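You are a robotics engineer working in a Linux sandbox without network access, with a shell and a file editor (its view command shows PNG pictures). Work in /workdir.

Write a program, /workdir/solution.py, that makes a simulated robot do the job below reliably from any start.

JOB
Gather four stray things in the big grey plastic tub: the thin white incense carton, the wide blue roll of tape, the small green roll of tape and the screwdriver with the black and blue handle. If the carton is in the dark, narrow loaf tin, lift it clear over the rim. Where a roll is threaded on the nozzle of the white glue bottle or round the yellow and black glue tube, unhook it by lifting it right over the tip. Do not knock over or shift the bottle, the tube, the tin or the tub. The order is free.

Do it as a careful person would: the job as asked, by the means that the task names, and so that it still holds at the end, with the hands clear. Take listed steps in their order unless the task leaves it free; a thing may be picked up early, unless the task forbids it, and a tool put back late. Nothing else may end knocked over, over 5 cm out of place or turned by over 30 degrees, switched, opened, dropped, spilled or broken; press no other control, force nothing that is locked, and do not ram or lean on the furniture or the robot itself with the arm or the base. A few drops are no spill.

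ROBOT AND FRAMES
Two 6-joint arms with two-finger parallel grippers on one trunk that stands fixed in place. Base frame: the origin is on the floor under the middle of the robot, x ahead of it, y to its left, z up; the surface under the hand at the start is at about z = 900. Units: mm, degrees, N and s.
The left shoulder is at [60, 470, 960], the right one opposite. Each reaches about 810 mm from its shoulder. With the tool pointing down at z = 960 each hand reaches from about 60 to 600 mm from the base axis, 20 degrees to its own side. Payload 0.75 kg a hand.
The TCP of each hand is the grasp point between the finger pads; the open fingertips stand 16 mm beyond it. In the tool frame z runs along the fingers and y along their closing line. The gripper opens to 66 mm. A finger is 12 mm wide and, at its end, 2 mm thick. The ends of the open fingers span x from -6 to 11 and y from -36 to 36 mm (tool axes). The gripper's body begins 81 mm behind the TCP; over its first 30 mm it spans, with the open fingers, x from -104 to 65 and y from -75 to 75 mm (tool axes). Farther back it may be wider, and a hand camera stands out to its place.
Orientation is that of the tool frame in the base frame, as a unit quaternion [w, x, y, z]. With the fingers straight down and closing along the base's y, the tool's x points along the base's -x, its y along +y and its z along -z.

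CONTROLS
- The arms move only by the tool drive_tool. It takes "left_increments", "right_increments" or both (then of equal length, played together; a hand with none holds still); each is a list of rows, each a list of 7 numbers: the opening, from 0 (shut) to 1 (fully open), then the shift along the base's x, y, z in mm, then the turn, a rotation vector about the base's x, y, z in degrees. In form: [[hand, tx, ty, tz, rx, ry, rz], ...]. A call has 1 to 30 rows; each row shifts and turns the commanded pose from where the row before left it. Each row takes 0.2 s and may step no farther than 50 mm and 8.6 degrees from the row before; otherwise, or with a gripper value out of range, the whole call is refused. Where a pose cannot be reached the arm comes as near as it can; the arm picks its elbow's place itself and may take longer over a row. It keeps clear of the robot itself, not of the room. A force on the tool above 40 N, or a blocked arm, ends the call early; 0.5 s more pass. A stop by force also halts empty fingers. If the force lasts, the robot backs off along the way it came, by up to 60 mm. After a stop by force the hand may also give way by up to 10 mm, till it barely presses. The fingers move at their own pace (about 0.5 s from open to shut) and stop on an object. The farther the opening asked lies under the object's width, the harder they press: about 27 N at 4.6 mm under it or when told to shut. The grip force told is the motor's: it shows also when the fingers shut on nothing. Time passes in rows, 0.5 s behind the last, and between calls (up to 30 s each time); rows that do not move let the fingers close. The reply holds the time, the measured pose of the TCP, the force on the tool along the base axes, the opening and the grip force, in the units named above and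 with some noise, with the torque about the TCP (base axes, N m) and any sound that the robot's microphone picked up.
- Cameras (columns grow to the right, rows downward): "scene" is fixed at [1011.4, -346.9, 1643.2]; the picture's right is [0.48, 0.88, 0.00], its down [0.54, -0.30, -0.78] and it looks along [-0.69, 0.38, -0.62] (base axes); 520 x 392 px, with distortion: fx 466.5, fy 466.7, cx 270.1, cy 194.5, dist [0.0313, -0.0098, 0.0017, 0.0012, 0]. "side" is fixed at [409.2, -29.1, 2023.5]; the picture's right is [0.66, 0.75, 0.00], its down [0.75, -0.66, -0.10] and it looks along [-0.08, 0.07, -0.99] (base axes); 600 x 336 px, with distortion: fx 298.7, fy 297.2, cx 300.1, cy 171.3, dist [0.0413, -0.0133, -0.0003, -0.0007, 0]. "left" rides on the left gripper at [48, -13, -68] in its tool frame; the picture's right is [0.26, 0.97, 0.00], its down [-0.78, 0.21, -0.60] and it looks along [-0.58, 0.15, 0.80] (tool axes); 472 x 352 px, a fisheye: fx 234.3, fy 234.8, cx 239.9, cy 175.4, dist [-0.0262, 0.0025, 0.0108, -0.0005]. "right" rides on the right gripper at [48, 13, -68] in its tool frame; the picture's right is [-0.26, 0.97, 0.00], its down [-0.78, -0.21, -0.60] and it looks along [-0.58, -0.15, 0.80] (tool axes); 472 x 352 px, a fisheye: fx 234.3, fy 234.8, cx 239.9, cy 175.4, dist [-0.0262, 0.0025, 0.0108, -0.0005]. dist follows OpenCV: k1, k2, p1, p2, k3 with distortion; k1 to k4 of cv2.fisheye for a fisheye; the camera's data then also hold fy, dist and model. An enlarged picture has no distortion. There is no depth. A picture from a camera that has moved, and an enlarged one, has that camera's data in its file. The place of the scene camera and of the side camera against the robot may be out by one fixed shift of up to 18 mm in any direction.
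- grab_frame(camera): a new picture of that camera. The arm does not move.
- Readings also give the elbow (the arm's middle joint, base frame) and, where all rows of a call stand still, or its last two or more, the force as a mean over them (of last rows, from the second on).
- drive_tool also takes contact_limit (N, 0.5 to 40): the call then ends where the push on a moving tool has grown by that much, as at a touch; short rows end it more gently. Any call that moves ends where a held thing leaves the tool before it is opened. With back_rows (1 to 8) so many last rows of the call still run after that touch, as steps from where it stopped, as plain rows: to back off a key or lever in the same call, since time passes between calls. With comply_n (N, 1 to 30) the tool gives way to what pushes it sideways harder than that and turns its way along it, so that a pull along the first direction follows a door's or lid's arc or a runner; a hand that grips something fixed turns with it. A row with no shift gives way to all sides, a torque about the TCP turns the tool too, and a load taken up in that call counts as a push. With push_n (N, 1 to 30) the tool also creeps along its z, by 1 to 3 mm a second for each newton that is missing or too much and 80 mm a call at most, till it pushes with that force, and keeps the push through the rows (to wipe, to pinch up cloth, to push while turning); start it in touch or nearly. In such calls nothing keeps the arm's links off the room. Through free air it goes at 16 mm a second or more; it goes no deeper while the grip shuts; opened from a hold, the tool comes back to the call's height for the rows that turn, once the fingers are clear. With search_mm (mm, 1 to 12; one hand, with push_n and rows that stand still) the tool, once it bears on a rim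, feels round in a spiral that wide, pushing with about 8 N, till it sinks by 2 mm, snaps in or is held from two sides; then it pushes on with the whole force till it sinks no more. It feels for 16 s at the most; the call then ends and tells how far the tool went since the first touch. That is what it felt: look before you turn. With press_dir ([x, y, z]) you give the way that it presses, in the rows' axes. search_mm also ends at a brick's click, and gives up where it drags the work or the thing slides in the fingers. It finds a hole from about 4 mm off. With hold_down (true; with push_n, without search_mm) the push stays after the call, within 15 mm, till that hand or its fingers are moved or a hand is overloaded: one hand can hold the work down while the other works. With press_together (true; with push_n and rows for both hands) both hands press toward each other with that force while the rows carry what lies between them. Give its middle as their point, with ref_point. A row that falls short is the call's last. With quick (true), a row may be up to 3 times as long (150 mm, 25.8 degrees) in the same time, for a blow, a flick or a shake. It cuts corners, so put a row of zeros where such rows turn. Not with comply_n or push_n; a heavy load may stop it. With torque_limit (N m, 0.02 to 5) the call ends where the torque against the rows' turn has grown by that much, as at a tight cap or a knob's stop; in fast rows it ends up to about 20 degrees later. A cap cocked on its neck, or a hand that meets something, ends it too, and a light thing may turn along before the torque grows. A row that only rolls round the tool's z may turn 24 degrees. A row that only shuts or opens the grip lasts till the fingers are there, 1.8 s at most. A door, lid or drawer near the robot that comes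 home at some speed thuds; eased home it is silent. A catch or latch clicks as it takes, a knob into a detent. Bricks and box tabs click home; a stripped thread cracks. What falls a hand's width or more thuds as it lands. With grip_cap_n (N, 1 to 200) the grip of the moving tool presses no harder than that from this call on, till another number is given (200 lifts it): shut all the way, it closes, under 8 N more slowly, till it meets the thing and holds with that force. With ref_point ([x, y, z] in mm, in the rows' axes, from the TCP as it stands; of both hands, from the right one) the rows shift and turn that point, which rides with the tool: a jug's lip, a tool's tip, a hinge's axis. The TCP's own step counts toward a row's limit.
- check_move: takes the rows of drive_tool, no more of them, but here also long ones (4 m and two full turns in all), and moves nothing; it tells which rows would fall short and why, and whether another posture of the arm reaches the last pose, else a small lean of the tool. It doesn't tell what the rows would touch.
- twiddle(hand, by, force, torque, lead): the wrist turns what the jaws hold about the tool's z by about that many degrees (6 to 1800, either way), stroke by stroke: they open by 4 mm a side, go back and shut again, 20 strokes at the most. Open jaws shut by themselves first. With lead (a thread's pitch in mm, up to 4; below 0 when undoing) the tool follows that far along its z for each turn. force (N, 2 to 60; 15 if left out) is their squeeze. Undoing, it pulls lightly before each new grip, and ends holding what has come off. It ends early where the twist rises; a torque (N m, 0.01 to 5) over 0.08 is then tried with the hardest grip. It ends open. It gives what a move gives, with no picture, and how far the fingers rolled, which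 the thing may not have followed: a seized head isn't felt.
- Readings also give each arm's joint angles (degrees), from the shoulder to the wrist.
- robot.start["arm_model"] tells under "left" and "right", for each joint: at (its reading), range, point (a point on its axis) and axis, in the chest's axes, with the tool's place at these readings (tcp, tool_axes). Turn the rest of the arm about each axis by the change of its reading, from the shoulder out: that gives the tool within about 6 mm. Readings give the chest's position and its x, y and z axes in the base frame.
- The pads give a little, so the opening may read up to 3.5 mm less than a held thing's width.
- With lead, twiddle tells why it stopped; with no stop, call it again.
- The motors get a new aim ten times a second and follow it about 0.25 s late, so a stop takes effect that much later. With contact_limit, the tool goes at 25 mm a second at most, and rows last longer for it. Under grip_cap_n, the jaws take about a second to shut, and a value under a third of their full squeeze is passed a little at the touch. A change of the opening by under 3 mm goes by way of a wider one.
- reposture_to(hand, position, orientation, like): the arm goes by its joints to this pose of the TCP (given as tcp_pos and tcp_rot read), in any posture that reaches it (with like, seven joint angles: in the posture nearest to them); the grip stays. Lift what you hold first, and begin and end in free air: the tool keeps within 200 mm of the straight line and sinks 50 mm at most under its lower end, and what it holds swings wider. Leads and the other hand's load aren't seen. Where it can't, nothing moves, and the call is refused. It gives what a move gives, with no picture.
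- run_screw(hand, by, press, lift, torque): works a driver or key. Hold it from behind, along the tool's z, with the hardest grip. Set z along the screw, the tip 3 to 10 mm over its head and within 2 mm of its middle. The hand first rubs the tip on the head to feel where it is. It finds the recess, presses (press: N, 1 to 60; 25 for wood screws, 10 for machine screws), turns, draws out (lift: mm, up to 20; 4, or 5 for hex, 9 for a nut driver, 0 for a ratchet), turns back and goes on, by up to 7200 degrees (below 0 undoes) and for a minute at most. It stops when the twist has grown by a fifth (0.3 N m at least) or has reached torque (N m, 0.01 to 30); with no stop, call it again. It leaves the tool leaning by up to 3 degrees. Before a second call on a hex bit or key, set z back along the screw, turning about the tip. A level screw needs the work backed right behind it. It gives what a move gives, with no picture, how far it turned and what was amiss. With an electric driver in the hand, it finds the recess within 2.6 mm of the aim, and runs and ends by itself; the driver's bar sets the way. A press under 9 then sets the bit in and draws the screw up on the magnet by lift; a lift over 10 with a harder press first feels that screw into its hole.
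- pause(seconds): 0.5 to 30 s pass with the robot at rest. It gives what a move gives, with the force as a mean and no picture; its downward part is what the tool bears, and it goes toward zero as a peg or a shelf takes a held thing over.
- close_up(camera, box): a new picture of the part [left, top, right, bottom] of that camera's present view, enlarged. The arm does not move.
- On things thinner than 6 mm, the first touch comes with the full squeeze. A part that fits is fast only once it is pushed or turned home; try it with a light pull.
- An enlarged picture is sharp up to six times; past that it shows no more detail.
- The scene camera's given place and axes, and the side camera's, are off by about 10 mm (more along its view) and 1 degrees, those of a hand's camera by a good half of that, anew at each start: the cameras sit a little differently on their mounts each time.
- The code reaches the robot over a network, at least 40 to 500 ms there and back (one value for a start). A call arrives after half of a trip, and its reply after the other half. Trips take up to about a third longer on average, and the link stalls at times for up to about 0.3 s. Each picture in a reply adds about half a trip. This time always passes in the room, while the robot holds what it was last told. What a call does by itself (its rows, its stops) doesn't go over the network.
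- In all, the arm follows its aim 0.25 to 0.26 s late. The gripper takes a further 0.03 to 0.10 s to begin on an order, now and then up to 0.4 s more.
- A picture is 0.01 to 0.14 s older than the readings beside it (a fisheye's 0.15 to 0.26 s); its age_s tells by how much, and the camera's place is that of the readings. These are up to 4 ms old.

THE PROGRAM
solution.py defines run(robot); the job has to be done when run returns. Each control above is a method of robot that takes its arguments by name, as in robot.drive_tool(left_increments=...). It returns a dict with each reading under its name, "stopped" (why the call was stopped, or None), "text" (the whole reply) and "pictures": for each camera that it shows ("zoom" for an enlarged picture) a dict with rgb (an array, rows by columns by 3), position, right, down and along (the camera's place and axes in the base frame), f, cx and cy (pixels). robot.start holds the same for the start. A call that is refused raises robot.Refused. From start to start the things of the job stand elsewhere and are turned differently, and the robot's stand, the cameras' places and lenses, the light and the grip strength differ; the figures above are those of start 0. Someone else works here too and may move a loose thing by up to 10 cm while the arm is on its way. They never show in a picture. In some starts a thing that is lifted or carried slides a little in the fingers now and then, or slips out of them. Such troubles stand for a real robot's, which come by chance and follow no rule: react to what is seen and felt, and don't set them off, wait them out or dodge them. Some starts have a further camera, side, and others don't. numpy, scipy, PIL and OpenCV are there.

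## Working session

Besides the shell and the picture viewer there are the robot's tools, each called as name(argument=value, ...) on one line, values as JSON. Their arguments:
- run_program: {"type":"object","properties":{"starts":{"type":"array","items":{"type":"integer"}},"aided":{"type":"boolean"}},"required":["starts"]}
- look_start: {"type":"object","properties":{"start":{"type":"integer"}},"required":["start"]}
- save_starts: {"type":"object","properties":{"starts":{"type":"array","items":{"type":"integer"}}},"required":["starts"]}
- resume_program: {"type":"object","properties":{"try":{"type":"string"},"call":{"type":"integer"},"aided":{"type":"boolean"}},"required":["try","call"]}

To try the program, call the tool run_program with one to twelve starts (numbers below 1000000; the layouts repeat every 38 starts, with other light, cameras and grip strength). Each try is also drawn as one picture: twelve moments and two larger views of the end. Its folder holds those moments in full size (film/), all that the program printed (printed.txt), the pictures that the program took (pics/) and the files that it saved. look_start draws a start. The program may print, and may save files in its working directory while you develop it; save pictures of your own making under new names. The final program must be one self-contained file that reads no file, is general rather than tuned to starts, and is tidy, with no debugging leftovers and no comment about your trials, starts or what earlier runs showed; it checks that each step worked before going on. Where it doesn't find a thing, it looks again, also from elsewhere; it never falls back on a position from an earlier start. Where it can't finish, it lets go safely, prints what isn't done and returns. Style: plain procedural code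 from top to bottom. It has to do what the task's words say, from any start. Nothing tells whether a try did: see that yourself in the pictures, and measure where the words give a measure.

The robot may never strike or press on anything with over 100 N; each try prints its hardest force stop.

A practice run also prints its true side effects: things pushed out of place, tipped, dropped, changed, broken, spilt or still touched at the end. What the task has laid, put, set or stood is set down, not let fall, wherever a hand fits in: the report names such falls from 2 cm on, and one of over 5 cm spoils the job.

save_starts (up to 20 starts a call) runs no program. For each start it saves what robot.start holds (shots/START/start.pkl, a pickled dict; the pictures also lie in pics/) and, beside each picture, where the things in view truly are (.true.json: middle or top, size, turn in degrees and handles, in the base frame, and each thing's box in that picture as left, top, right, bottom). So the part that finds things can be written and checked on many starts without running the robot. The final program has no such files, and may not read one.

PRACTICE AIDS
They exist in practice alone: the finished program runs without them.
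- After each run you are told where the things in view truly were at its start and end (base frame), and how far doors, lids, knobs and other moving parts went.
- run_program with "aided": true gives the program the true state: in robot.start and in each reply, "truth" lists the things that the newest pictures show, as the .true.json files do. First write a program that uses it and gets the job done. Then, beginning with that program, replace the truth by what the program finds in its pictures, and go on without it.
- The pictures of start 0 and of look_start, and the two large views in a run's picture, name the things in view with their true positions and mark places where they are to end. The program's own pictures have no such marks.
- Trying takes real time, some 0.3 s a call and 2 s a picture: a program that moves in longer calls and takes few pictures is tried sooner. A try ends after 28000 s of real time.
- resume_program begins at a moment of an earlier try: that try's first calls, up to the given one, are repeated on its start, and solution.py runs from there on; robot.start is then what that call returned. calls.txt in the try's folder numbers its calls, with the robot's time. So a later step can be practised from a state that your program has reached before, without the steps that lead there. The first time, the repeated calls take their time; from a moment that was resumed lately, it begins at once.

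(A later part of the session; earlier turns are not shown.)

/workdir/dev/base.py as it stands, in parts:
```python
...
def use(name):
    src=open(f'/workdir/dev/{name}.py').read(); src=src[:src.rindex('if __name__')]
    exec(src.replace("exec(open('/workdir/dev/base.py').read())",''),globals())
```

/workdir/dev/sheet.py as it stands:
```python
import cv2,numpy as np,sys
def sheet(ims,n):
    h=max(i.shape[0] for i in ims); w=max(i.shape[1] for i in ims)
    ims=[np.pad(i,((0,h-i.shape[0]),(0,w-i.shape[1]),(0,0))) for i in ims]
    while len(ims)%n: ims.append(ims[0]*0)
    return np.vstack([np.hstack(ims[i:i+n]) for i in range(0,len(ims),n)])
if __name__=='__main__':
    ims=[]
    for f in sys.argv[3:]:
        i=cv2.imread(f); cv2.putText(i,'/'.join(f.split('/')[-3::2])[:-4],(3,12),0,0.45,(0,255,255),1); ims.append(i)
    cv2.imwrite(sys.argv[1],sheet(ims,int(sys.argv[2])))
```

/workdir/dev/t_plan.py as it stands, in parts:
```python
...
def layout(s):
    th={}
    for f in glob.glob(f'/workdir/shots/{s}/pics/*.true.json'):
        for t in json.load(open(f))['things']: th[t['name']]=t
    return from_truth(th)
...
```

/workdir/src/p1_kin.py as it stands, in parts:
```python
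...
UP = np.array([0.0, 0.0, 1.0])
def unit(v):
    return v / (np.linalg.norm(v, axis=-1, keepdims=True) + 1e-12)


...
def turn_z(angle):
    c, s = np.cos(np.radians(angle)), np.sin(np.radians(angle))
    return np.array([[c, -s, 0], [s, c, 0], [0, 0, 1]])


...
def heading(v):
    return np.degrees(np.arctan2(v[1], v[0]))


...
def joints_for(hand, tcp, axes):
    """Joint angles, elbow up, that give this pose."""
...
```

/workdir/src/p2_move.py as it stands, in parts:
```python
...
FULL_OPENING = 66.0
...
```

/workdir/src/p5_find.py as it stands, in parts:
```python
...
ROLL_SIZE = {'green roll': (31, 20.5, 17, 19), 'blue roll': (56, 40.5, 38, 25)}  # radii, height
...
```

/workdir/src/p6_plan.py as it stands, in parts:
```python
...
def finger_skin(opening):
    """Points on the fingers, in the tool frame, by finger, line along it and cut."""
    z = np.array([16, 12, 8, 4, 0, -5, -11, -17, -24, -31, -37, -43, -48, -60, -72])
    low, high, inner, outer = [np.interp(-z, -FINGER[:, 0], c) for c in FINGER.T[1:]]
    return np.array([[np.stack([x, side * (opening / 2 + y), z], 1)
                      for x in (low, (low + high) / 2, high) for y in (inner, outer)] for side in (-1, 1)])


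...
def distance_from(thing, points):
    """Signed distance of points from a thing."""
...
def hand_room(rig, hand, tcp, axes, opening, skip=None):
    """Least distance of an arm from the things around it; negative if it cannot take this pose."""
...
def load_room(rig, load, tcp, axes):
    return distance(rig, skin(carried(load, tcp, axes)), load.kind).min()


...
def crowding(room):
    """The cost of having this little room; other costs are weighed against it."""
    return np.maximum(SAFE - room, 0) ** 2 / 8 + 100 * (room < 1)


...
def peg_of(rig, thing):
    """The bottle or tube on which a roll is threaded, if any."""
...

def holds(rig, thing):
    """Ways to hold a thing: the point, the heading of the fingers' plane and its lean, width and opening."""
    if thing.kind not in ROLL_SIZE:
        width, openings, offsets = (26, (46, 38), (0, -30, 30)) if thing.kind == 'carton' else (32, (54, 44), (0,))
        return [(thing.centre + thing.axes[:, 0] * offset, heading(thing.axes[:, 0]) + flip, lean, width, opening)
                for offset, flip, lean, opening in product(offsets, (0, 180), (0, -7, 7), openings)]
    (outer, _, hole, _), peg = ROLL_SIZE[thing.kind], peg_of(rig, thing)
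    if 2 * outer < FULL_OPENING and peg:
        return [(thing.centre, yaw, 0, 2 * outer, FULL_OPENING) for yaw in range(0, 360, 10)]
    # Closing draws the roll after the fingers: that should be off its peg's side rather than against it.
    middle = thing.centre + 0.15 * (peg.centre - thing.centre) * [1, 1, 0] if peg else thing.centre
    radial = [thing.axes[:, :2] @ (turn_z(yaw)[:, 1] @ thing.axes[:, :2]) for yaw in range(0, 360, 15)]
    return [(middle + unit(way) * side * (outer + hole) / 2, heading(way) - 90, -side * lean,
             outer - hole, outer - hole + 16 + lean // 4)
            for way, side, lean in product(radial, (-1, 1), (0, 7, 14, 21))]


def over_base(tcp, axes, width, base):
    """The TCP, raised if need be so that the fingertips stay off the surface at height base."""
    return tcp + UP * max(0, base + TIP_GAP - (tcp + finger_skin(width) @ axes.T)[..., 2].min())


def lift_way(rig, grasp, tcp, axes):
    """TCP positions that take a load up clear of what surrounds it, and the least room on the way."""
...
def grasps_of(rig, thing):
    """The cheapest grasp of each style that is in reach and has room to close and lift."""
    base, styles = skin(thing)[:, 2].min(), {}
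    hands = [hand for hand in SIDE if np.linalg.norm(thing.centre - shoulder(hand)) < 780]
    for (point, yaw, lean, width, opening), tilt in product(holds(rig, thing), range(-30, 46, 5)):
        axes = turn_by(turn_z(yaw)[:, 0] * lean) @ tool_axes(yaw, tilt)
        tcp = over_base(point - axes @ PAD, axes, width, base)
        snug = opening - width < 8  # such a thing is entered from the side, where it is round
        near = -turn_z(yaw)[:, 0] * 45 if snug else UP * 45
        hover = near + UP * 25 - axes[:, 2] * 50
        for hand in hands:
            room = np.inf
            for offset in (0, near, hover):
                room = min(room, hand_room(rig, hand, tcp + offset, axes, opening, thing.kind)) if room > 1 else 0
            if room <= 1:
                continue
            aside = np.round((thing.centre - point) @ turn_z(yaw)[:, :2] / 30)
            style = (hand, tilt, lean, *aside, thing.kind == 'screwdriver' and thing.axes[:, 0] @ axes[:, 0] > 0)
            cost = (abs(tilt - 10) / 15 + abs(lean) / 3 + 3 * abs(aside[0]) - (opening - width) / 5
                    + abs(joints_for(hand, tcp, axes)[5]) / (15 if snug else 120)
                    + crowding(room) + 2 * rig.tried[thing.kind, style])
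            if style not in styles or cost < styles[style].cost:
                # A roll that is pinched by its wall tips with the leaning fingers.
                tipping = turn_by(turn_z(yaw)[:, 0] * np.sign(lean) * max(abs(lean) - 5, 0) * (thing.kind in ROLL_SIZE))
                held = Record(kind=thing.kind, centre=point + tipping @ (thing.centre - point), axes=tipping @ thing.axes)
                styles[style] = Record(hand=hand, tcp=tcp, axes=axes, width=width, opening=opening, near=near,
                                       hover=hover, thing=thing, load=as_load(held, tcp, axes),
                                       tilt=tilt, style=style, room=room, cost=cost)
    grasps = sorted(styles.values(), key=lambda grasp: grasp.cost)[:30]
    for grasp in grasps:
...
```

```bash
cd /workdir && cat src/p7_job.py; cat dev/proxy.py
```

```text
# ---------------------------------------------------------------- keeping track of the bench

ORDER = ('blue roll', 'screwdriver', 'carton', 'green roll')
TRIES = 5  # for each thing


def find_things(rig, views, held=None):
    """Find everything but a held thing in these views; what is not there goes into rig.lost."""
    rig.lost = set()
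    for kind, (layer, height, least) in LANDMARKS.items():
        found = search(views, kind, layer, height, BENCH_AREA)
        if found.score > least:
            rig.things[kind] = found
        elif kind not in rig.things:
            rig.lost.add(kind)
    for view in views:
        view.boxes = boxes_of(rig)
    fits = {kind: locate(rig, views, kind) for kind in ORDER if kind != held}
    rig.lost |= {kind for kind, fit in fits.items() if not fit}
    fits = [fit for fit in fits.values() if fit]
    for fit in fits:
        flat = laid_flat(rig, fit)
        if flat is not fit:
            flat = laid_flat(rig, fit_thing(facing(views, flat.centre), flat, (5, 5, 0.1), (0.1, 0.1, 3), 6))
        rig.things[fit.kind] = flat
    roll, bottle = rig.things.get('green roll'), rig.things.get('bottle')
    if roll and bottle and np.linalg.norm(roll.centre - bottle.centre) < 35:
        bottle.centre[:2] = roll.centre[:2]
    note('found', {k: '%.2f' % t.score for k, t in rig.things.items()}, rig.lost, [f.centre for f in fits])
    return fits


def level_arms(rig, fits):
    """Take up the arms' sag: things that lie flat must come out at the height of their surface."""
    rises = [fit.centre[2] - laid_flat(rig, fit).centre[2] for fit in fits
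             if fit.kind != 'carton' and laid_flat(rig, fit) is not fit]
    for errors in rig.errors.values():
        errors[12] += np.median(rises) if rises else 0
    for view in rig.views:
        place_view(view, rig.errors[view.hand])


def first_look(rig):
    """Calibrate and find everything, looking again as long as something is missing."""
    for _ in range(3):
        if learn_cameras(rig, look_over(rig)):
            level_arms(rig, find_things(rig, rig.views))
            find_things(rig, rig.views)
            if not rig.lost:
                break
    rig.views.clear()
    return all(kind in rig.things for kind in LANDMARKS)


def in_tub(rig, kind):
    if kind in rig.lost:
        return False
    thing, tub = rig.things[kind], rig.things['tub']
    u, v, _ = ((skin(thing) - tub.centre) @ tub.axes).T
    return rounded_box(u, v, WALLS['tub'][1], 14).max() < 8 and thing.centre[2] < TOP['tub'] - 20


def fits_well(rig, fit):
    """Whether a fit to one picture counts; after each failure with that thing, less is asked."""
    return fit.score > 0.6 * SURE_SCORE[fit.kind] * 0.8 ** rig.failures[fit.kind]


def seen_within(rig, hand, kind, slack):
    """Look at a thing from where the hand is and note its place; False unless it is about where expected."""
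    before = rig.things[kind]
    fit = fit_thing([take_view(rig, hand)], before, (8, 8, 0.3), (0.1, 0.1, 5), 10)
    note('look', kind, fit.centre - before.centre, 'score %.2f' % fit.score)
    if not fits_well(rig, fit) or np.linalg.norm(fit.centre - before.centre) > slack + 3 * rig.failures[kind]:
        return False
    rig.things[kind] = fit
    return True


def load_seen(rig, grasp):
    """How the load sits in the tool frame by the hand's own camera, or None if that is not clear."""
    view = take_view(rig, grasp.hand)
    fit = fit_thing([view], carried(grasp.load, view.tcp, view.tool), (5, 1.5, 5), (3, 12, 2), 10, view.tool)
    load = as_load(fit, view.tcp, view.tool)
    note('in hand', fit.kind, load.centre - grasp.load.centre, turn_between(grasp.load.axes, load.axes), 'score %.2f' % fit.score, view.opening)
    return load if fits_well(rig, fit) else None


def has_slid(rig, grasp):
    """Whether the load is seen to sit otherwise than it did; if so, the grasp is brought up to date."""
    before, load = grasp.load, load_seen(rig, grasp)
    if load and (np.linalg.norm(load.centre - before.centre) > 5
                 or np.linalg.norm(turn_between(before.axes, load.axes)) > 10):
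        grasp.load = load
    return grasp.load is not before


# ---------------------------------------------------------------- the hand's moves

def set_grip(rig, hand, opening):
    rig.opening[hand] = opening
    rig.reply = rig.robot.drive_tool(**{hand + '_increments': [[opening / FULL_OPENING, 0, 0, 0, 0, 0, 0]] * 2})
    return rig.reply[hand + '_gripper_width']


def holding(rig, grasp):
    return rig.reply[grasp.hand + '_gripper_width'] > grasp.width - 13 and 'left the tool' not in str(rig.reply['stopped'])


def follow(rig, hand, path, step):
    """Drive through free air.  At full stretch, friction alone can trip the force stop: then go on."""
    for _ in range(4):
        if drive(rig, {hand: path}, step):
            return True
        pose = pose_now(rig, hand)
        if 'force' not in rig.reply['stopped'] or not stretch(hand, *pose):
            break
        path = path[np.abs(path - joints_for(hand, *pose)).max(1).argmin():]
    return False


def travel(rig, hand, tcp, axes, load=None):
    """Go to a pose by the joints, with the arm raised on the way as far as is needed to keep clear."""
    def room(q):
        pose = tool_pose(hand, q)
        return min(hand_room(rig, hand, *pose, FULL_OPENING, load and load.kind),
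                   load_room(rig, load, *pose) if load else 60)

    start, goal = joints_for(hand, *pose_now(rig, hand)), joints_for(hand, tcp, axes)
    share = np.linspace(0, 1, 25)
    needed = np.minimum(30, np.minimum(room(start) + 60 * share, room(goal) + 60 * share[::-1])) - 3
    arch = np.outer(np.minimum(1, 8 * share * (1 - share)), (0, -1, 0, 0, 0, 0))
    options = []
    for rise in range(0, 25, 2):
        path = np.linspace(start, goal, 25) + rise * arch
        options.append((max(needed - [room(q) for q in path]), rise, path))
        if options[-1][0] <= 0:
            break
    lack, rise, path = min(options)
    note('travel', hand, rise, round(lack))
    return follow(rig, hand, path[3::3], CARRY if load else FAST)


def move(rig, hand, tcp, axes, step=STEADY):
    return follow(rig, hand, straight(hand, pose_now(rig, hand), (tcp, axes), step * 0.95), step)


def reach(rig, hand, tcp, axes, within, tries=1):
    """Move to a pose slowly; whether the tool has come that near to it."""
    for _ in range(tries):
        if not move(rig, hand, tcp, axes, SLOW):
            return False
        if np.linalg.norm(pose_now(rig, hand)[0] - tcp) < within:
            return True
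    return False


def lower(rig, hand, tcp, axes):
    """Go down to a pose by stages, and no farther once the tool is held up.  Returns the height left."""
    way = straight(hand, pose_now(rig, hand), (tcp, axes), 7)
    for end in range(len(way) % 3 or 3, len(way) + 1, 3):
        if not follow(rig, hand, way[max(end - 3, 0):end], STEADY if end < len(way) - 3 else SLOW):
            break
        note('  lowered', pose_now(rig, hand)[0] - tool_pose(hand, way[end - 1])[0])
        if pose_now(rig, hand)[0][2] > tool_pose(hand, way[end - 1])[0][2] + 9:
            break
    return pose_now(rig, hand)[0][2] - tcp[2]


def back_out(rig, hand):
    """Retrace the poses that lead out into free air."""
    while rig.way_out:
        move(rig, hand, *rig.way_out.pop())


def park(rig, hand, load=None):
    back_out(rig, hand)
    travel(rig, hand, *tool_pose(hand, posture(hand, *PARKED)), load)


# ---------------------------------------------------------------- the job

def grasp_pose(grasp, thing):
    """The tool's pose for a grasp, now that the thing is known to lie like this."""
    turn = np.eye(3) if thing.kind in ROLL_SIZE else thing.axes @ grasp.thing.axes.T
    return thing.centre + turn @ (grasp.tcp - grasp.thing.centre), turn @ grasp.axes


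def pick(rig, grasp):
    """Take hold of a thing and lift it clear.  Returns what went wrong, if anything did."""
    hand, kind = grasp.hand, grasp.load.kind
    rig.opening[hand] = grasp.opening
    tcp, axes = grasp.tcp, grasp.axes
    for go, offset in ((travel, grasp.hover), (move, grasp.near)):
        if not go(rig, hand, tcp + offset, axes):
            return 'the arm was stopped on its way'
        rig.way_out.append((tcp + offset, axes))
        if not seen_within(rig, hand, kind, 7):
            return 'it is not where it was'
        tcp, axes = grasp_pose(grasp, rig.things[kind])
    reach(rig, hand, tcp + 0.5 * grasp.near, axes, 0.8, 4)
    if rig.reply['stopped'] or not reach(rig, hand, tcp, axes, 6):
        return 'the fingers did not get round it'
    note('at grasp', pose_now(rig, hand)[0] - tcp)
    load = abs(set_grip(rig, hand, 0) - grasp.width) < 6 and load_seen(rig, grasp)
    if not load:
        return 'it is not in the fingers as meant'
    way, _ = lift_way(rig, grasp, tcp, axes)
    rig.way_out = [(way[-1], axes)]
    if not follow(rig, hand, np.array([joints_for(hand, point, axes) for point in way]), SLOW) and holding(rig, grasp):
        rig.way_out = [(tcp + grasp.hover, axes), (tcp + grasp.near, axes)]
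        lower(rig, hand, tcp, axes)
        return 'the lift was stopped'
    return None if holding(rig, grasp) else 'it slipped out of the fingers'


def choose_place(rig, kind, grasps, later):
    """Where to set a thing so that the later ones fit in too; on top of others if the floor is full."""
    bare = Record(things={name: rig.things[name] for name in LANDMARKS})
    pool = places_for(rig, kind, grasps) or places_for(bare, kind, grasps)
    return first_place([pool] + [other for other in later if other]) if pool else None


def put(rig, place, later):
    """Set the held thing down in the tub and look that it lies there.  Returns what went wrong, if anything."""
    grasp, kind = place.grasp, place.spot.kind
    hand, blocked, replan = grasp.hand, 0, has_slid(rig, grasp)
    for chances in range(5, -1, -1):
        if replan:
            place = choose_place(rig, kind, [grasp], later) or place
            note('replan', kind, place.spot.centre, place.room)
        above, rig.way_out = over_rim(hand, grasp.load, place.tcp, place.axes), []
        arrived = travel(rig, hand, *above, grasp.load)
        if not holding(rig, grasp):
            return 'it slipped out of the fingers'
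        replan = has_slid(rig, grasp)
        if chances and (replan or not arrived):
            continue
        rig.way_out = [above if arrived else pose_now(rig, hand)]
        if not arrived:
            tcp, axes = rig.way_out[0]
            lower(rig, hand, tcp - UP * (skin(carried(grasp.load, tcp, axes))[:, 2].min() - BENCH), axes)
            return 'the arm was stopped on its way'
        height = lower(rig, hand, place.tcp - UP * 2, place.axes)
        note('at place', pose_now(rig, hand)[0] - place.tcp)
        if not holding(rig, grasp):
            return 'it slipped out of the fingers'
        if height < (45 if blocked else 11) or not chances:
            break
        park(rig, hand, grasp.load)
        find_things(rig, look_over(rig, [other for other in SIDE if other != hand]), kind)
        blocked, replan = blocked + 1, True
    set_grip(rig, hand, grasp.opening)
    rig.things[kind] = place.spot
    back_out(rig, hand)
    if in_range(joints_for(hand, above[0] - above[1][:, 2] * 50, above[1])):
        move(rig, hand, above[0] - above[1][:, 2] * 50, above[1])
    return None if seen_within(rig, hand, kind, 15) else 'it is not seen where it was set down'


def gather(rig, kinds):
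    """Bring the first of these things into the tub.  Returns what went wrong, if anything did."""
    later = [places_for(rig, kind, grasps_of(rig, rig.things[kind])) for kind in kinds[1:]]
    place = choose_place(rig, kinds[0], grasps_of(rig, rig.things[kinds[0]]), later)
    if not place:
        return 'there is no room to take it'
    grasp = place.grasp
    note('plan', kinds[0], grasp.style, place.spot.centre, place.room)
    rig.tried[kinds[0], grasp.style] += 1
    reposture(rig, grasp.hand, posture(grasp.hand, *PARKED))
    trouble = pick(rig, grasp) or put(rig, place, later)
    if rig.opening[grasp.hand] == 0:
        set_grip(rig, grasp.hand, grasp.opening)
    back_out(rig, grasp.hand)
    rig.opening[grasp.hand] = FULL_OPENING
    park(rig, grasp.hand)
    return trouble


def run(robot):
    rig = new_rig(robot)
    if not first_look(rig):
        print('Not done: the tub, the tin, the bottle and the tube were not all found; nothing was moved.')
        return
    while True:
        stray = [kind for kind in ORDER if not in_tub(rig, kind)]
        kinds = [kind for kind in stray if rig.failures[kind] < TRIES]
        if not kinds:
            break
        kinds.sort(key=lambda kind: (kind in rig.lost, rig.failures[kind] // 3))
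        if kinds[0] in rig.lost:
            trouble = 'it is nowhere to be seen'
        else:
            trouble = gather(rig, [kind for kind in kinds if kind not in rig.lost])
        print(f'{kinds[0]}: {trouble or "set down in the tub"}'); note('RESULT', kinds[0], trouble)
        rig.failures[kinds[0]] += bool(trouble)
        if trouble or len(kinds) == 1:
            find_things(rig, look_over(rig))
    print('Not done: not in the tub: ' + ', '.join(stray) if stray else 'All four things are in the tub.')

import pickle, time, traceback, resource
np.set_printoptions(precision=1, suppress=True, linewidth=300, legacy='1.25')
def note(*a):
    with open('notes.txt', 'a') as f: f.write('%3d %5.1f ' % (PROXY.n, PROXY.t) + ' '.join('%.1f' % x if isinstance(x, float) else str(x) for x in a) + '\n')
class Proxy:
    def __init__(s, robot):
        s.r = robot; s.start = robot.start; s.Refused = robot.Refused; s.n = 0; s.t = 0; s.f = open('log.pkl', 'wb'); open('notes.txt', 'w'); s.keep('start', {}, robot.start)
    def keep(s, *entry):
        pickle.dump(entry, s.f); s.f.flush(); s.n += 1
    def __getattr__(s, name):
        def call(**kw):
            try: r = getattr(s.r, name)(**kw)
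            except s.Refused as e:
                s.keep(name, kw, str(e)); note('REFUSED', e); raise
            s.keep(name, kw, r); s.t = r.get('time', s.t)
            if r.get('stopped'): note('STOPPED', r['stopped'][:75])
            if 'out of reach' in r.get('text', ''): note('OUT OF REACH')
            return r
        return call
_run = run
def run(robot):
    global PROXY
    PROXY = p = Proxy(robot); t = time.time()
    try: _run(p)
    except Exception: print(traceback.format_exc())
    finally:
        note('real %.0f s, cpu %.0f s, %d MB' % (time.time() - t, time.process_time(), resource.getrusage(0).ru_maxrss / 1000))
```

```bash
cd /workdir && ls dev runs; cat dev/base.py dev/t_ring.py dev/t_plan.py dev/fake.py dev/n.sh
```

```text
dev:
ba.py
ba2.py
base.py
fake.py
kin0.py
l0.py
lib0.py
mkcache.py
moves.py
n.sh
proxy.py
replay.py
sheet.py
show.py
sol_010.py
sol_011.py
t_cal.py
t_cal2.py
t_design.py
t_feas.py
t_find.py
t_hand.py
t_lag.py
t_look.py
t_plan.py
t_rect.py
t_rect2.py
t_rect3.py
t_ring.py
t_sag.py
t_tip.py
table.py
x1.py
x2.py

runs:
003_start0
004_start0
005_start0
005_start9
006_start0
007_start11
007_start2
008_start11
009_start0
009_start10
009_start12
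009_start16
009_start17
009_start18
009_start22
009_start28
009_start34
009_start37
009_start4
009_start7
010_start0
010_start1
010_start12
010_start13
010_start16
010_start2
010_start25
010_start3
010_start5
010_start6
010_start7
010_start9
011_start11
011_start14
011_start15
011_start16
011_start19
011_start20
011_start21
011_start25
011_start3
011_start5
011_start8
011_start9
import sys,pickle,time,glob,os
sys.path.insert(0,'/workdir/dev')
from sheet import sheet
SRC=sorted(glob.glob('/workdir/src/p*.py'))
for f in SRC: exec(compile(open(f).read(),f,'exec'))
np.set_printoptions(precision=2, suppress=True, linewidth=200)
def load(d):
    f=open(glob.glob(f'/workdir/runs/{d}*')[0]+'/log.pkl' if not d.endswith('.pkl') else d,'rb'); L=[]
    try:
        while True: L.append(pickle.load(f))
    except (EOFError,pickle.UnpicklingError): pass
    return L[0] if isinstance(L[0],list) else L
def log_views(L):
    V=[]; last=L[0][2]
    for n,(name,kw,r) in enumerate(L):
        if isinstance(r,str): continue
        if 'left_tcp_pos' in r: last=r
        if name in('grab_frame','close_up') and kw['camera'] in SIDE:
            v=make_view(list(r['pictures'].values())[0],kw['camera'],last); v.call=n; v.truth=r.get('truth'); V.append(v)
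    return V
def log_rig(L,n=32):
    V=log_views(L); rig=new_rig(Record(start=L[0][2]))
    for h in SIDE:
        rig.free[h]=free_pixels([v for v in V[:n] if v.hand==h])
    rig.white={h:white_level([v for v in V[:n] if v.hand==h],rig.free[h]) for h in SIDE}
    for v in V: v.free=rig.free[v.hand]; v.white=rig.white[v.hand]; place_view(v,np.zeros(13))
    for v in V[:n]: add_view(rig,v)
    rig.all=V
    return rig
def truths(L):
    T={}
    for _,_,r in L:
        if not isinstance(r,str):
            for t in r.get('truth') or []: T.setdefault(t['name'],t)
    return T
def cached(only=None):
    for f in sorted(glob.glob('/workdir/cache/*.pkl'),key=lambda f:int(os.path.basename(f)[:-4])):
        n=int(os.path.basename(f)[:-4])
        if only is None or n in only:
            rig=pickle.load(open(f,'rb')); rig.white={h:white_level([v for v in rig.views if v.hand==h],rig.free[h]) for h in SIDE}
            rig.errors={h:np.append(e,0)[:13] for h,e in rig.errors.items()}; rig.things={}
            for v in rig.all: v.boxes=[]; v.layers={}; v.white=rig.white[v.hand]
            yield n,rig

def use(name):
    src=open(f'/workdir/dev/{name}.py').read(); src=src[:src.rindex('if __name__')]
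    exec(src.replace("exec(open('/workdir/dev/base.py').read())",''),globals())
exec(open('/workdir/dev/base.py').read()); use('t_plan')
OFF=[(10,-17),(0,0),(-11,4),(-5,9),(3,12),(-18,-6),(12,15),(-14,16),(0,21),(-21,0),(20,0)]
if __name__=='__main__':
  for s in map(int,sys.argv[1:]):
    out=[]; t0=time.time()
    for o in OFF:
        rig=Record(things=layout(s),tried=Counter()); b=rig.things['blue roll']; b.centre[:2]=rig.things['tube'].centre[:2]+o
        G=grasps_of(rig,b)
        if not G: out.append('     --none--    '); continue
        g=min(G,key=lambda g:g.cost); P=places_for(rig,'blue roll',G)
        if P: g=min(P,key=lambda p:p.cost).grasp
        out.append('%4.0f t%2d%+3d %2.0f/%2.0f%s'%(heading(-g.axes[:,0]),g.tilt,g.style[2],g.room,lift_way(rig,g,g.tcp,g.axes)[1],' ' if P else '!'))
    print('%2d'%s,'|'.join(out),'%.0fs'%(time.time()-t0),flush=True)
exec(open('/workdir/dev/base.py').read())
import json
NAME={'tub':'scrap tub','tin':'loaf tin','carton':'incense box','bottle':'glue bottle','green roll':'insulating tape','tube':'contact glue tube','blue roll':'masking tape','screwdriver':'bit screwdriver'}
def from_truth(T):
    out={}
    for k,n in NAME.items():
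        t=T[n]; c=np.array(t['centre'],float); y=t['yaw']
        y = y if k=='tin' else y-90 if k=='screwdriver' else y+90
        if k=='screwdriver': c=c-turn_z(y)[:,0]*40; c[2]=915.5
        out[k]=Record(kind=k,centre=c,axes=turn_z(y))
    return out
def layout(s):
    th={}
    for f in glob.glob(f'/workdir/shots/{s}/pics/*.true.json'):
        for t in json.load(open(f))['things']: th[t['name']]=t
    return from_truth(th)
if __name__=='__main__':
  tiles=[]
  for s in [int(a) for a in sys.argv[2:]] or range(38):
    rig=Record(things=layout(s),tried=Counter()); out=[]; pools=[]; t0=time.time(); T=[]
    K=('blue roll','screwdriver','carton','green roll')
    for kind in K:
        G=grasps_of(rig,rig.things[kind]); T.append(time.time()-t0); pools.append(places_for(rig,kind,G)); T.append(time.time()-t0)
    if not all(pools): print(s,'EMPTY',[len(p) for p in pools]); continue
    C=first_place(pools,True); T.append(time.time()-t0)
    tub=rig.things['tub']; im=np.full((400,400,3),255,np.uint8); P=lambda p:(int(200-(p[1]-tub.centre[1])*1.2),int(200-(p[0]-tub.centre[0])*1.2))
    cv2.rectangle(im,P(tub.centre+[119,142,0]),P(tub.centre-[119,142,0]),(0,0,0))
    for kind,p,pool,col in zip(K,C,pools,[(255,0,0),(0,0,0),(0,0,255),(0,160,0)]):
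        g=p.grasp; lr=lift_way(rig,g,g.tcp,g.axes)[1]
        pr=min(place_room(rig,g,p.tcp,p.axes),distance(rig,skin(p.spot),kind).min())
        out.append('%s %s y%4.0f t%3.0f>%3.0f l%2.0f o%d r%2.0f/%2.0f/%2.0f n%3d'%(kind[:2],g.hand[0],heading(-g.axes[:,0]),g.tilt,np.degrees(np.arcsin(-p.axes[2,0])),g.style[2],g.opening,g.room,lr,pr,len(pool)))
        rig.things[kind]=p.spot
        for x in skin(p.spot): cv2.circle(im,P(x),2,col,-1)
        for b in (HAND_BOXES[0],HAND_BOXES[-1]): cv2.polylines(im,[cv2.convexHull(np.array([P(x) for x in p.tcp+box_skin(b)@p.axes.T]))],True,col)
    cv2.putText(im,str(s),(5,15),0,0.5,(0,0,0)); tiles.append(im)
    print('%2d'%s,' | '.join(out),'%.0fs'%T[-1],np.round(np.diff([0]+T)) if len(sys.argv)<6 else '',flush=True)
  while len(tiles)%4: tiles.append(tiles[0]*0)
  cv2.imwrite(sys.argv[1],np.vstack([np.hstack(tiles[i:i+4]) for i in range(0,len(tiles),4)]))
# dry run: replays a logged survey, then an ideal arm with blank pictures
import sys,pickle,glob,copy
exec(open('/workdir/solution.py').read())
L=pickle.load(open(glob.glob(f'/workdir/runs/{sys.argv[1]}')[0]+'/log.pkl','rb'))
class Fake:
    class Refused(Exception): pass
    def __init__(s):
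        s.start=L[0][2]; s.i=1; s.last=s.start; s.pose={}
    def nxt(s,name):
        if s.i<52 and L[s.i][0]==name:
            r=L[s.i][2]; s.i+=1
            if 'left_tcp_pos' in r: s.last=r
            else: s.pic=r
            return r
        s.i=10**9
    def put(s,hand,tcp,axes):
        q=joints_for(hand,tcp,axes); s.last=dict(s.last); s.last[hand+'_joint angles']=np.insert(q,2,0).tolist(); s.pose[hand]=(tcp,axes)
    def drive_tool(s,**kw):
        r=s.nxt('drive_tool')
        if r: return r
        for hand in SIDE:
            rows=kw.get(hand+'_increments')
            if rows:
                assert len(rows)<=30
                tcp,axes=s.pose.get(hand) or tool_pose(hand,read_joints(s.last,hand))
                for row in rows:
                    assert np.linalg.norm(row[1:4])<50 and np.linalg.norm(row[4:])<8.6 and 0<=row[0]<=1
                    tcp=tcp+row[1:4]; axes=turn_by(row[4:])@axes
                s.put(hand,tcp,axes); s.last[hand+'_gripper_width']=max(rows[-1][0]*66,W[0]); s.last['time']+=0.2*len(rows)+0.6
        return s.last
    def reposture_to(s,hand,position,orientation,like):
        r=s.nxt('reposture_to')
        if r: return r
        s.put(hand,*tool_pose(hand,np.delete(like,2))); return s.last
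    def grab_frame(s,camera):
        return s.nxt('grab_frame') or {'pictures':{camera:list(s.pic['pictures'].values())[0]}}
W=[0]
_seen,_load,_find=seen_within,load_seen,find_things
def seen_within(rig,hand,kind,slack):
    _seen(rig,hand,kind,slack); W[0]={'blue roll':18,'green roll':62,'carton':26,'screwdriver':32}[kind]; return True
N=[0]
def load_seen(rig,grasp):
    _load(rig,grasp); N[0]+=1
    if N[0]==3: return Record(kind=grasp.load.kind,centre=grasp.load.centre+[6,0,0],axes=grasp.load.axes)
    return grasp.load
def find_things(rig,views,held=None):
    if rig.surveys==1: return _find(rig,views,held)
import os; os.chdir('/tmp'); run(Fake()); os.system('grep -vE "lowered|look|in hand" notes.txt | cut -c1-200')
#!/bin/bash
# n.sh run start [pattern]
grep -vE "travel (left|right) [0-9]$" runs/$1_start$2/notes.txt | sed -E 's/np\.float64\(([-0-9.]*)\)/\1/g; s/np\.//g; s/([0-9]\.[0-9]{2})[0-9]+/\1/g; s/  +/ /g' | grep -E "${3:-.}" | cut -c1-170
```

```bash
cd /workdir && cat dev/replay.py dev/show.py dev/t_look.py dev/t_hand.py dev/mkcache.py; free -m
```

```text
# replay.py run start: feeds the logged replies to a saved program and keeps its one-picture fits
import sys,pickle,os
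run_,s=sys.argv[1:3]
exec(open(f'/workdir/dev/sol_{run_}.py').read())
L=pickle.load(open(f'/workdir/runs/{run_}_start{s}/log.pkl','rb'))
class Rep:
    class Refused(Exception): pass
    start=L[0][2]; i=0
    def __getattr__(s,name):
        def call(**kw):
            s.i+=1; assert L[s.i][0]==name,(s.i,name); return L[s.i][2]
        return call
R=Rep(); F=[]; _fit=fit_thing
def fit_thing(views,guess,*a):
    t=_fit(views,guess,*a)
    if len(views)==1:
        v=Record(**views[0].__dict__); v.layers={}
        F.append(Record(call=R.i,view=v,guess=guess,fit=t,args=a,truth=L[R.i][2].get('truth')))
    return t
_new=new_rig
def new_rig(robot):
    global RIG
    RIG=_new(robot); return RIG
os.chdir('/tmp'); _run(R) if 0 else None
note=lambda *a:None
_run(R)
RIG.robot=None
for v in RIG.views: v.layers={}
pickle.dump((F,RIG),open(f'/workdir/runs/{run_}_start{s}/fits.pkl','wb'))
exec(open('/workdir/dev/base.py').read())
def fits(run,s): return pickle.load(open(f'/workdir/runs/{run}_start{s}/fits.pkl','rb'))
def draw(f,tag='',thing=None):
    im=f.view.rgb.copy(); im[~f.view.free]=(im[~f.view.free]*0.6+(60,0,0)).astype(np.uint8)
    for t,c in ((f.guess,(255,255,0)),(thing or f.fit,(255,0,255))):
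        for p in project(f.view,outline(f.view,t)[0]):
            if np.isfinite(p).all() and abs(p).max()<2000: cv2.circle(im,tuple(np.round(p).astype(int)),1,c,-1)
    cv2.putText(im,f'{tag} {f.call} {f.fit.score:.2f}',(4,14),0,0.5,(0,255,255)); return im
def tile(ims,n=4,name='view/a.png'):
    ims=list(ims)
    while len(ims)%n: ims.append(ims[0]*0)
    cv2.imwrite(name,np.vstack([np.hstack(ims[i:i+n]) for i in range(0,len(ims),n)])[...,::-1])
if __name__=='__main__':
    ims=[]
    for spec in sys.argv[2:]:
        s,k,idx=spec.split(':'); F=[f for f in fits(sys.argv[1],s)[0] if f.guess.kind.startswith(k)]
        ims+=[draw(F[int(i)],s) for i in idx if int(i)<len(F)]
    tile(ims)
exec(open('/workdir/dev/base.py').read())
use('show'); use('t_plan')
def true_of(f):
    t=[t for t in f.truth or [] if t['name']==NAME[f.guess.kind]]
    return t[0] if t else None
def off(fit,t):
    c=fit.centre+(fit.axes[:,0]*40 if fit.kind=='screwdriver' else 0); return c-t['centre']
def looks(run,starts):
    for s in starts:
        F,RIG=fits(run,s)
        for f in F:
            f.s=s; f.view.boxes=[RIG.things['tub'],RIG.things['tin']]; f.held=f.args[0][1]==2; v=f.view
            if f.held:
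                v.eye=v.tcp+v.tool@v.eye; v.axes=v.tool@v.axes; f.guess=carried(f.guess,v.tcp,v.tool)
            f.true=true_of(f); yield f
def detail(f,t,size=330):
    v=f.view; P=project(v,outline(v,t)[0]); lo=np.maximum(P.min(0)-12,0); hi=np.minimum(P.max(0)+12,(472,352)); c=(lo+hi)/2; r=(hi-lo).max()/2; k=size/2/r
    im=cv2.warpAffine(v.rgb,np.array([[k,0,size/2-k*c[0]],[0,k,size/2-k*c[1]]]),(size,size),flags=cv2.INTER_CUBIC)
    im=(255*(im/255)**0.6).astype(np.uint8)
    e=find_edges(v,t,3)
    for p in P: cv2.circle(im,tuple(np.round((p-c)*k+size/2).astype(int)),1,(255,255,0),-1)
    for p in e.pixels: cv2.circle(im,tuple(np.round((p-c)*k+size/2).astype(int)),1,(255,0,0),-1)
    cv2.putText(im,'%d.%d %.2f'%(f.s,f.call,t.score),(4,14),0,0.5,(0,0,255)); return im
S10=[0,1,2,3,5,6,7,9,12,13,16,25]
if __name__=='__main__':
    R={}
    for f in looks('010',S10):
        if f.held or not f.true: continue
        t=fit_thing([f.view],f.guess,*f.args); e=off(t,f.true)
        wrong=[]
        for d in ((30,0,0),(-30,0,0),(0,25,0),(15,0,0),(-60,0,0)):
            g=Record(kind=t.kind,centre=t.centre+t.axes@d,axes=t.axes); w=fit_thing([f.view],g,*f.args)
            if np.linalg.norm(w.centre-t.centre)>6: wrong.append(w.score)
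        R.setdefault((t.kind,depth_in(f.view.boxes[0],t.centre)>0),[]).append('%d.%d %.2f/%.2f e%.0f w%.2f'%(f.s,f.call,t.score,t.plain,np.linalg.norm(e[:2]),max(wrong+[0])))
    for k,v in R.items(): print(k,' | '.join(v))
exec(open('/workdir/dev/base.py').read()); use('t_look')
def true_pt(t): return t.centre+(t.axes[:,0]*40 if t.kind=='screwdriver' else 0)
def gauge(Fs):
    A,B=[],[]
    for f in Fs:
        if not f.held and f.true:
            t=fit_thing([f.view],f.guess,*f.args)
            if t.score>0.4: A.append(true_pt(t)); B.append(f.true['centre'])
    A,B=np.array(A),np.array(B); a,b=A-A.mean(0),B-B.mean(0)
    R=turn_z(np.degrees(np.arctan2((a[:,0]*b[:,1]-a[:,1]*b[:,0]).sum(),(a[:,:2]*b[:,:2]).sum())))
    return lambda p:(p-B.mean(0))@R+A.mean(0), np.abs((a@R.T-b)).max(0)
def held_fit(f):
    v=f.view; best=None
    for d in ((0,-15,15,-30,30,-45,45) if f.guess.kind=='carton' else (0,)):
        g=Record(kind=f.guess.kind,centre=f.guess.centre+f.guess.axes[:,0]*d,axes=f.guess.axes)
        t=fit_thing([v],g,(5,1.5,5),(3,12,2),10,v.tool)
        if best is None or t.score>best.score+0.15: best=t
    return best
if __name__=='__main__':
  R={}
  for s in S10:
    Fs=list(looks('010',[s])); back,res=gauge(Fs); R.setdefault('gauge',[]).append(str(np.round(res,1)))
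    for f in Fs:
        if f.held and f.true:
            t=held_fit(f); T=back(np.array(f.true['centre'])); tool=f.view.tool
            tilt=lambda t:np.degrees(np.arcsin(abs(t.axes[2,0])) if t.kind=='screwdriver' else np.arccos(t.axes[2,2]))
            R.setdefault(t.kind,[]).append('%d s%.2f n%d e%.0f>%.0f t%.0f/%.0f'%(s,t.score,t.shown,np.linalg.norm(true_pt(f.guess)-T),np.linalg.norm(true_pt(t)-T),tilt(t),f.true['tilt']))
  for k,v in R.items(): print(k,' | '.join(v))
exec(open('/workdir/dev/base.py').read())
run=sys.argv[1]
for s in sys.argv[2:]:
    L=load(f'/workdir/runs/{run}_start{s}/log.pkl'); rig=log_rig(L[:52] if 0 else L); k=calibrate(rig); rig.truth=truths(L); rig.robot=None; rig.reply={k:v for k,v in rig.reply.items() if k!='pictures'}
    rig.all=rig.views
    pickle.dump(rig,open(f'/workdir/cache/{s}.pkl','wb'))
               total        used        free      shared  buff/cache   available
Mem:            3984         358        3559          13         292        3626
Swap:              0           0           0
```

```bash
cd /workdir && python - <<'E'
import re
f='src/p6_plan.py'; s=open(f).read()
old=s[s.index("def holds(rig, thing):"):s.index("def over_base(")]
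new='''def holds(rig, thing):
    """Ways to hold a thing: the point, the heading of the fingers' plane and its lean, width and opening."""
    if thing.kind not in ROLL_SIZE:
        width, openings, offsets = (26, (46, 38), (0, -30, 30)) if thing.kind == 'carton' else (32, (54, 44), (0,))
        return [(thing.centre + thing.axes[:, 0] * offset, heading(thing.axes[:, 0]) + flip, lean, width, opening)
                for offset, flip, lean, opening in product(offsets, (0, 180), (0, -7, 7), openings)]
    (outer, _, hole, _), peg = ROLL_SIZE[thing.kind], peg_of(rig, thing)
    if 2 * outer < FULL_OPENING and peg:
        return [(thing.centre, yaw, 0, 2 * outer, FULL_OPENING) for yaw in range(0, 360, 10)]
    # Closing draws the roll after the fingers: that should be off its peg's side rather than against it.
    middle = thing.centre + 0.15 * (peg.centre - thing.centre) * [1, 1, 0] if peg else thing.centre
    radial = [thing.axes[:, :2] @ (turn_z(yaw)[:, 1] @ thing.axes[:, :2]) for yaw in range(0, 360, 15)]
    # Beside a peg there may be room for the fingertips only, or askew to the wall.
    shifts = [(0, 0, 0)] + [(along, 0, 7) for along in (-13, -4, 6)] * bool(peg)
    return [(middle + unit(way) * side * (outer + hole) / 2 + turn_z(heading(way) - 90) @ shift,
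             heading(way) - 90, -side * lean, outer - hole, outer - hole + 16 + lean // 4)
            for way, side, lean, shift in product(radial, (-1, 1), (0, 7, 14, 21), shifts)]


'''
s=s.replace(old,new)
s=s.replace('''        hover = near + UP * 25 - axes[:, 2] * 50
        for hand in hands:
            room = np.inf
''','''        hover = near + UP * 25 - axes[:, 2] * 50
        play = distance_from(thing, tcp + finger_skin(opening) @ axes.T).min()
        for hand in hands:
            room = np.inf if play > 1.5 else 0
''')
s=s.replace('''            cost = (abs(tilt - 10) / 15 + abs(lean) / 3 + 3 * abs(aside[0]) - (opening - width) / 5
                    + abs(joints_for(hand, tcp, axes)[5]) / (15 if snug else 120)
                    + crowding(room) + 2 * rig.tried[thing.kind, style])
''','''            cost = (abs(tilt - 10) / 15 + abs(lean) / 3 + 3 * abs(aside[0]) + (point - thing.centre)[2] / 2
                    + abs(joints_for(hand, tcp, axes)[5]) / (15 if snug else 120)
                    + crowding(room) + crowding(4 * play) - play / 2.5 + 2 * rig.tried[thing.kind, style])
''')
open(f,'w').write(s)
E
export OMP_NUM_THREADS=1 OPENBLAS_NUM_THREADS=1
(timeout 560 python dev/t_ring.py 8 > /tmp/r8.txt 2>&1 &  timeout 560 python dev/t_ring.py 17 > /tmp/r17.txt 2>&1; wait); cat /tmp/r8.txt /tmp/r17.txt
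```

```text
 8   54 t40 +7 12/13 |  68 t30-14  9/18 |  51 t40 -7 11/18 |  56 t40-14 11/17 |  57 t30-21 12/15 |  50 t35 -7 13/17 |  59 t35-21  8/15 |  51 t40 -7 12/18 | -67 t20+21 10/17 |  45 t35 +0 12/16 | 162 t30-21  9/14  147s
17   54 t40 +7 12/12 |  68 t30-14  9/14 |  45 t40 +0  8/13 |  72 t30-21 15/14 |  72 t30-21  8/14 |  65 t35 -7 14/14 |  43 t40+21  4/ 1!|  68 t30-14 11/14 |  74 t35-21 11/-1!|  60 t35 +0 11/13 |  43 t40+21 11/12  137s
```

```bash
cd /workdir && cat > /tmp/a.py <<'E'
exec(open('/workdir/dev/base.py').read()); use('t_plan')
for o in ((0,21),(12,15)):
    rig=Record(things=layout(17),tried=Counter()); b=rig.things['blue roll']; b.centre[:2]=rig.things['tube'].centre[:2]+o
    print({k:(t.centre[:2],round(heading(t.axes[:,0]))) for k,t in rig.things.items()})
    G=grasps_of(rig,b); G.sort(key=lambda g:g.cost)
    for g in G[:6]:
        way,r=lift_way(rig,g,g.tcp,g.axes)
        print(g.style,'%.1f %.1f %.1f'%(g.cost,g.room,r),round(heading(-g.axes[:,0])),g.tcp-b.centre)
    g=G[0];way,r=lift_way(rig,g,g.tcp,g.axes)
    for p in way: print(p-g.tcp,'%.1f %.1f'%(hand_room(rig,g.hand,p,g.axes,g.width,'blue roll'),load_room(rig,g.load,p,g.axes)),joints_for(g.hand,p,g.axes))
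E
python /tmp/a.py
```

```text
{'tub': (array([353., -80.]), 176), 'tin': (array([365., 195.]), 0), 'carton': (array([349., 195.]), 0), 'bottle': (array([ 458., -298.]), -127), 'green roll': (array([ 458., -298.]), -127), 'tube': (array([ 330., -290.]), 0), 'blue roll': (array([ 330., -269.]), 0), 'screwdriver': (array([533.96, 390.64]), 18)}
('right', 35, -21, np.float64(1.0), np.float64(-2.0), False) 144.0 10.6 -1.0 74 [-48.56  10.53  11.93]
('right', 20, 21, np.float64(0.0), np.float64(2.0), False) 147.6 4.4 -0.2 -52 [-42.32 -29.81  11.63]
('right', 30, -21, np.float64(1.0), np.float64(-2.0), False) 147.9 7.1 -1.0 72 [-48.31  10.92  11.87]
('right', 15, 21, np.float64(0.0), np.float64(2.0), False) 148.1 4.0 -0.2 -50 [-41.98 -30.06  11.45]
('right', 25, 21, np.float64(0.0), np.float64(2.0), False) 154.3 2.0 0.1 -39 [-34.39 -39.68  11.77]
('right', 35, -21, np.float64(0.0), np.float64(-2.0), False) 155.0 2.7 -1.0 74 [-44.06  18.33  11.93]
[ 0.  -1.5  8. ] 13.7 -2.0 [ 51.02 -23.27 148.82 -36.99  19.46  15.65]
[ 0.  -1.5 16. ] 14.6 -2.0 [ 51.02 -24.52 147.88 -33.58  21.25  12.01]
[ 0.  -1.5 24. ] 15.5 -2.3 [ 51.02 -25.67 146.89 -30.78  23.07   8.99]
[ 0.  -5.5 32. ] 16.5 -2.3 [ 50.21 -27.46 146.35 -27.26  24.75   4.69]
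[ 2.83 -2.67 40.  ] 15.0 -2.0 [ 50.1  -27.52 144.67 -25.49  26.28   2.67]
[ 6.83 -2.67 48.  ] 15.0 -1.2 [ 49.14 -27.83 143.17 -22.91  27.57  -0.69]
[ 6.83 -2.67 56.  ] 19.0 -1.6 [ 49.14 -28.65 142.05 -21.56  29.37  -2.24]
[ 8.33 -2.67 64.  ] 17.9 -1.7 [ 48.79 -29.18 140.75 -20.05  30.97  -4.13]
[ 8.33 -4.17 72.  ] 17.5 -0.7 [ 48.48 -30.11 139.73 -18.68  32.72  -5.88]
[ 8.33 -5.67 80.  ] 17.3 0.1 [ 48.17 -30.97 138.67 -17.46  34.45  -7.46]
[ 8.33 -5.67 88.  ] 17.7 0.3 [ 48.17 -31.51 137.41 -16.71  36.16  -8.37]
[ 8.33 -9.67 96.  ] 17.3 2.7 [ 47.31 -32.65 136.54 -15.15  37.87 -10.6 ]
[  8.33 -13.67 104.  ] 17.6 5.5 [ 46.43 -33.71 135.62 -13.7   39.57 -12.72]
[  8.33 -17.67 112.  ] 18.6 8.8 [ 45.53 -34.69 134.65 -12.33  41.28 -14.74]
[  4.33 -17.67 120.  ] 23.5 12.3 [ 46.48 -35.58 133.62 -12.74  43.36 -13.99]
[  4.33 -19.17 128.  ] 24.4 13.1 [ 46.13 -36.03 132.34 -12.05  44.98 -15.01]
[  0.33 -19.17 136.  ] 29.4 13.8 [ 47.12 -36.79 131.23 -12.5   47.01 -14.22]
[  0.33 -17.67 144.  ] 30.5 14.7 [ 47.47 -36.67 129.63 -12.5   48.52 -14.2 ]
[  0.33 -17.67 152.  ] 33.3 16.4 [ 47.47 -36.73 128.14 -12.21  50.05 -14.63]
[  0.33 -17.67 160.  ] 37.3 21.2 [ 47.47 -36.75 126.62 -11.95  51.55 -15.05]
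[  0.33 -17.67 168.  ] 42.4 27.4 [ 47.47 -36.72 125.08 -11.71  53.03 -15.44]
[  0.33 -17.67 176.  ] 48.2 34.0 [ 47.47 -36.66 123.51 -11.49  54.5  -15.82]
{'tub': (array([353., -80.]), 176), 'tin': (array([365., 195.]), 0), 'carton': (array([349., 195.]), 0), 'bottle': (array([ 458., -298.]), -127), 'green roll': (array([ 458., -298.]), -127), 'tube': (array([ 330., -290.]), 0), 'blue roll': (array([ 342., -275.]), 0), 'screwdriver': (array([533.96, 390.64]), 18)}
('right', 40, 21, np.float64(1.0), np.float64(2.0), False) 153.6 3.6 0.9 43 [ 34.11 -37.87  11.96]
('right', 45, 7, np.float64(0.0), np.float64(2.0), False) 160.7 2.6 -2.0 68 [ 43.1  -18.79  12.26]
('right', 35, 21, np.float64(1.0), np.float64(2.0), False) 160.9 2.3 0.6 31 [ 23.99 -45.61  11.93]
('right', 35, -21, np.float64(1.0), np.float64(-2.0), False) 166.1 3.0 -1.3 74 [-50.36  11.43  11.93]
[0.  1.5 8. ] 5.3 -2.1 [  3.83   0.74 127.18  54.81  57.18 -81.9 ]
[ 0.  3. 16.] 4.5 -2.1 [  4.11  -0.24 126.5   54.03  57.97 -80.13]
[ 0.  3. 24.] 4.1 -2.2 [  4.11  -1.2  125.81  53.22  58.95 -78.57]
[ 2.83  0.17 32.  ] 3.8 -2.0 [  3.54  -1.66 124.53  52.26  60.38 -77.3 ]
[ 0.  3. 40.] 2.9 -1.1 [  4.11  -2.98 124.29  51.7   60.96 -75.55]
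[-1.5  3.  48. ] 6.6 -1.3 [  4.13  -4.07 123.78  51.03  61.95 -74.11]
[-1.5  3.  56. ] 13.7 -1.7 [  4.13  -4.85 122.92  50.37  62.98 -72.68]
[-4.33  0.17 64.  ] 14.5 0.5 [  3.63  -6.13 122.62  49.68  64.34 -71.66]
[-4.33  0.17 72.  ] 14.3 0.7 [  3.63  -6.83 121.69  49.1   65.4  -70.29]
[-7.16 -2.66 80.  ] 14.1 3.1 [  3.11  -8.02 121.3   48.5   66.8  -69.33]
[-7.16 -6.66 88.  ] 16.6 7.5 [  2.33  -8.67 120.33  47.9   68.42 -68.55]
[ -7.16 -10.66  96.  ] 19.2 10.9 [  1.54  -9.25 119.31  47.36  70.04 -67.8 ]
[ -9.99 -13.49 104.  ] 18.6 12.7 [  1.   -10.31 118.77  46.89  71.5  -66.94]
[ -9.99 -14.99 112.  ] 19.5 12.9 [  0.7  -10.79 117.65  46.49  72.8  -65.92]
[ -9.99 -16.49 120.  ] 20.4 14.8 [  0.4  -11.22 116.5   46.13  74.11 -64.93]
[ -9.99 -16.49 128.  ] 20.5 14.2 [  0.4  -11.61 115.31  45.82  75.2  -63.75]
[ -9.99 -16.49 136.  ] 20.9 13.9 [  0.4  -11.95 114.08  45.53  76.3  -62.59]
[ -9.99 -17.99 144.  ] 23.5 15.0 [  0.11 -12.26 112.82  45.26  77.61 -61.66]
[ -9.99 -17.99 152.  ] 26.7 17.1 [  0.11 -12.52 111.52  45.03  78.71 -60.53]
[ -9.99 -17.99 160.  ] 31.5 21.9 [  0.11 -12.73 110.19  44.82  79.8  -59.42]
[ -9.99 -17.99 168.  ] 37.5 28.2 [  0.11 -12.91 108.82  44.64  80.9  -58.32]
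[ -9.99 -17.99 176.  ] 44.1 35.2 [  0.11 -13.05 107.42  44.48  81.99 -57.23]
```

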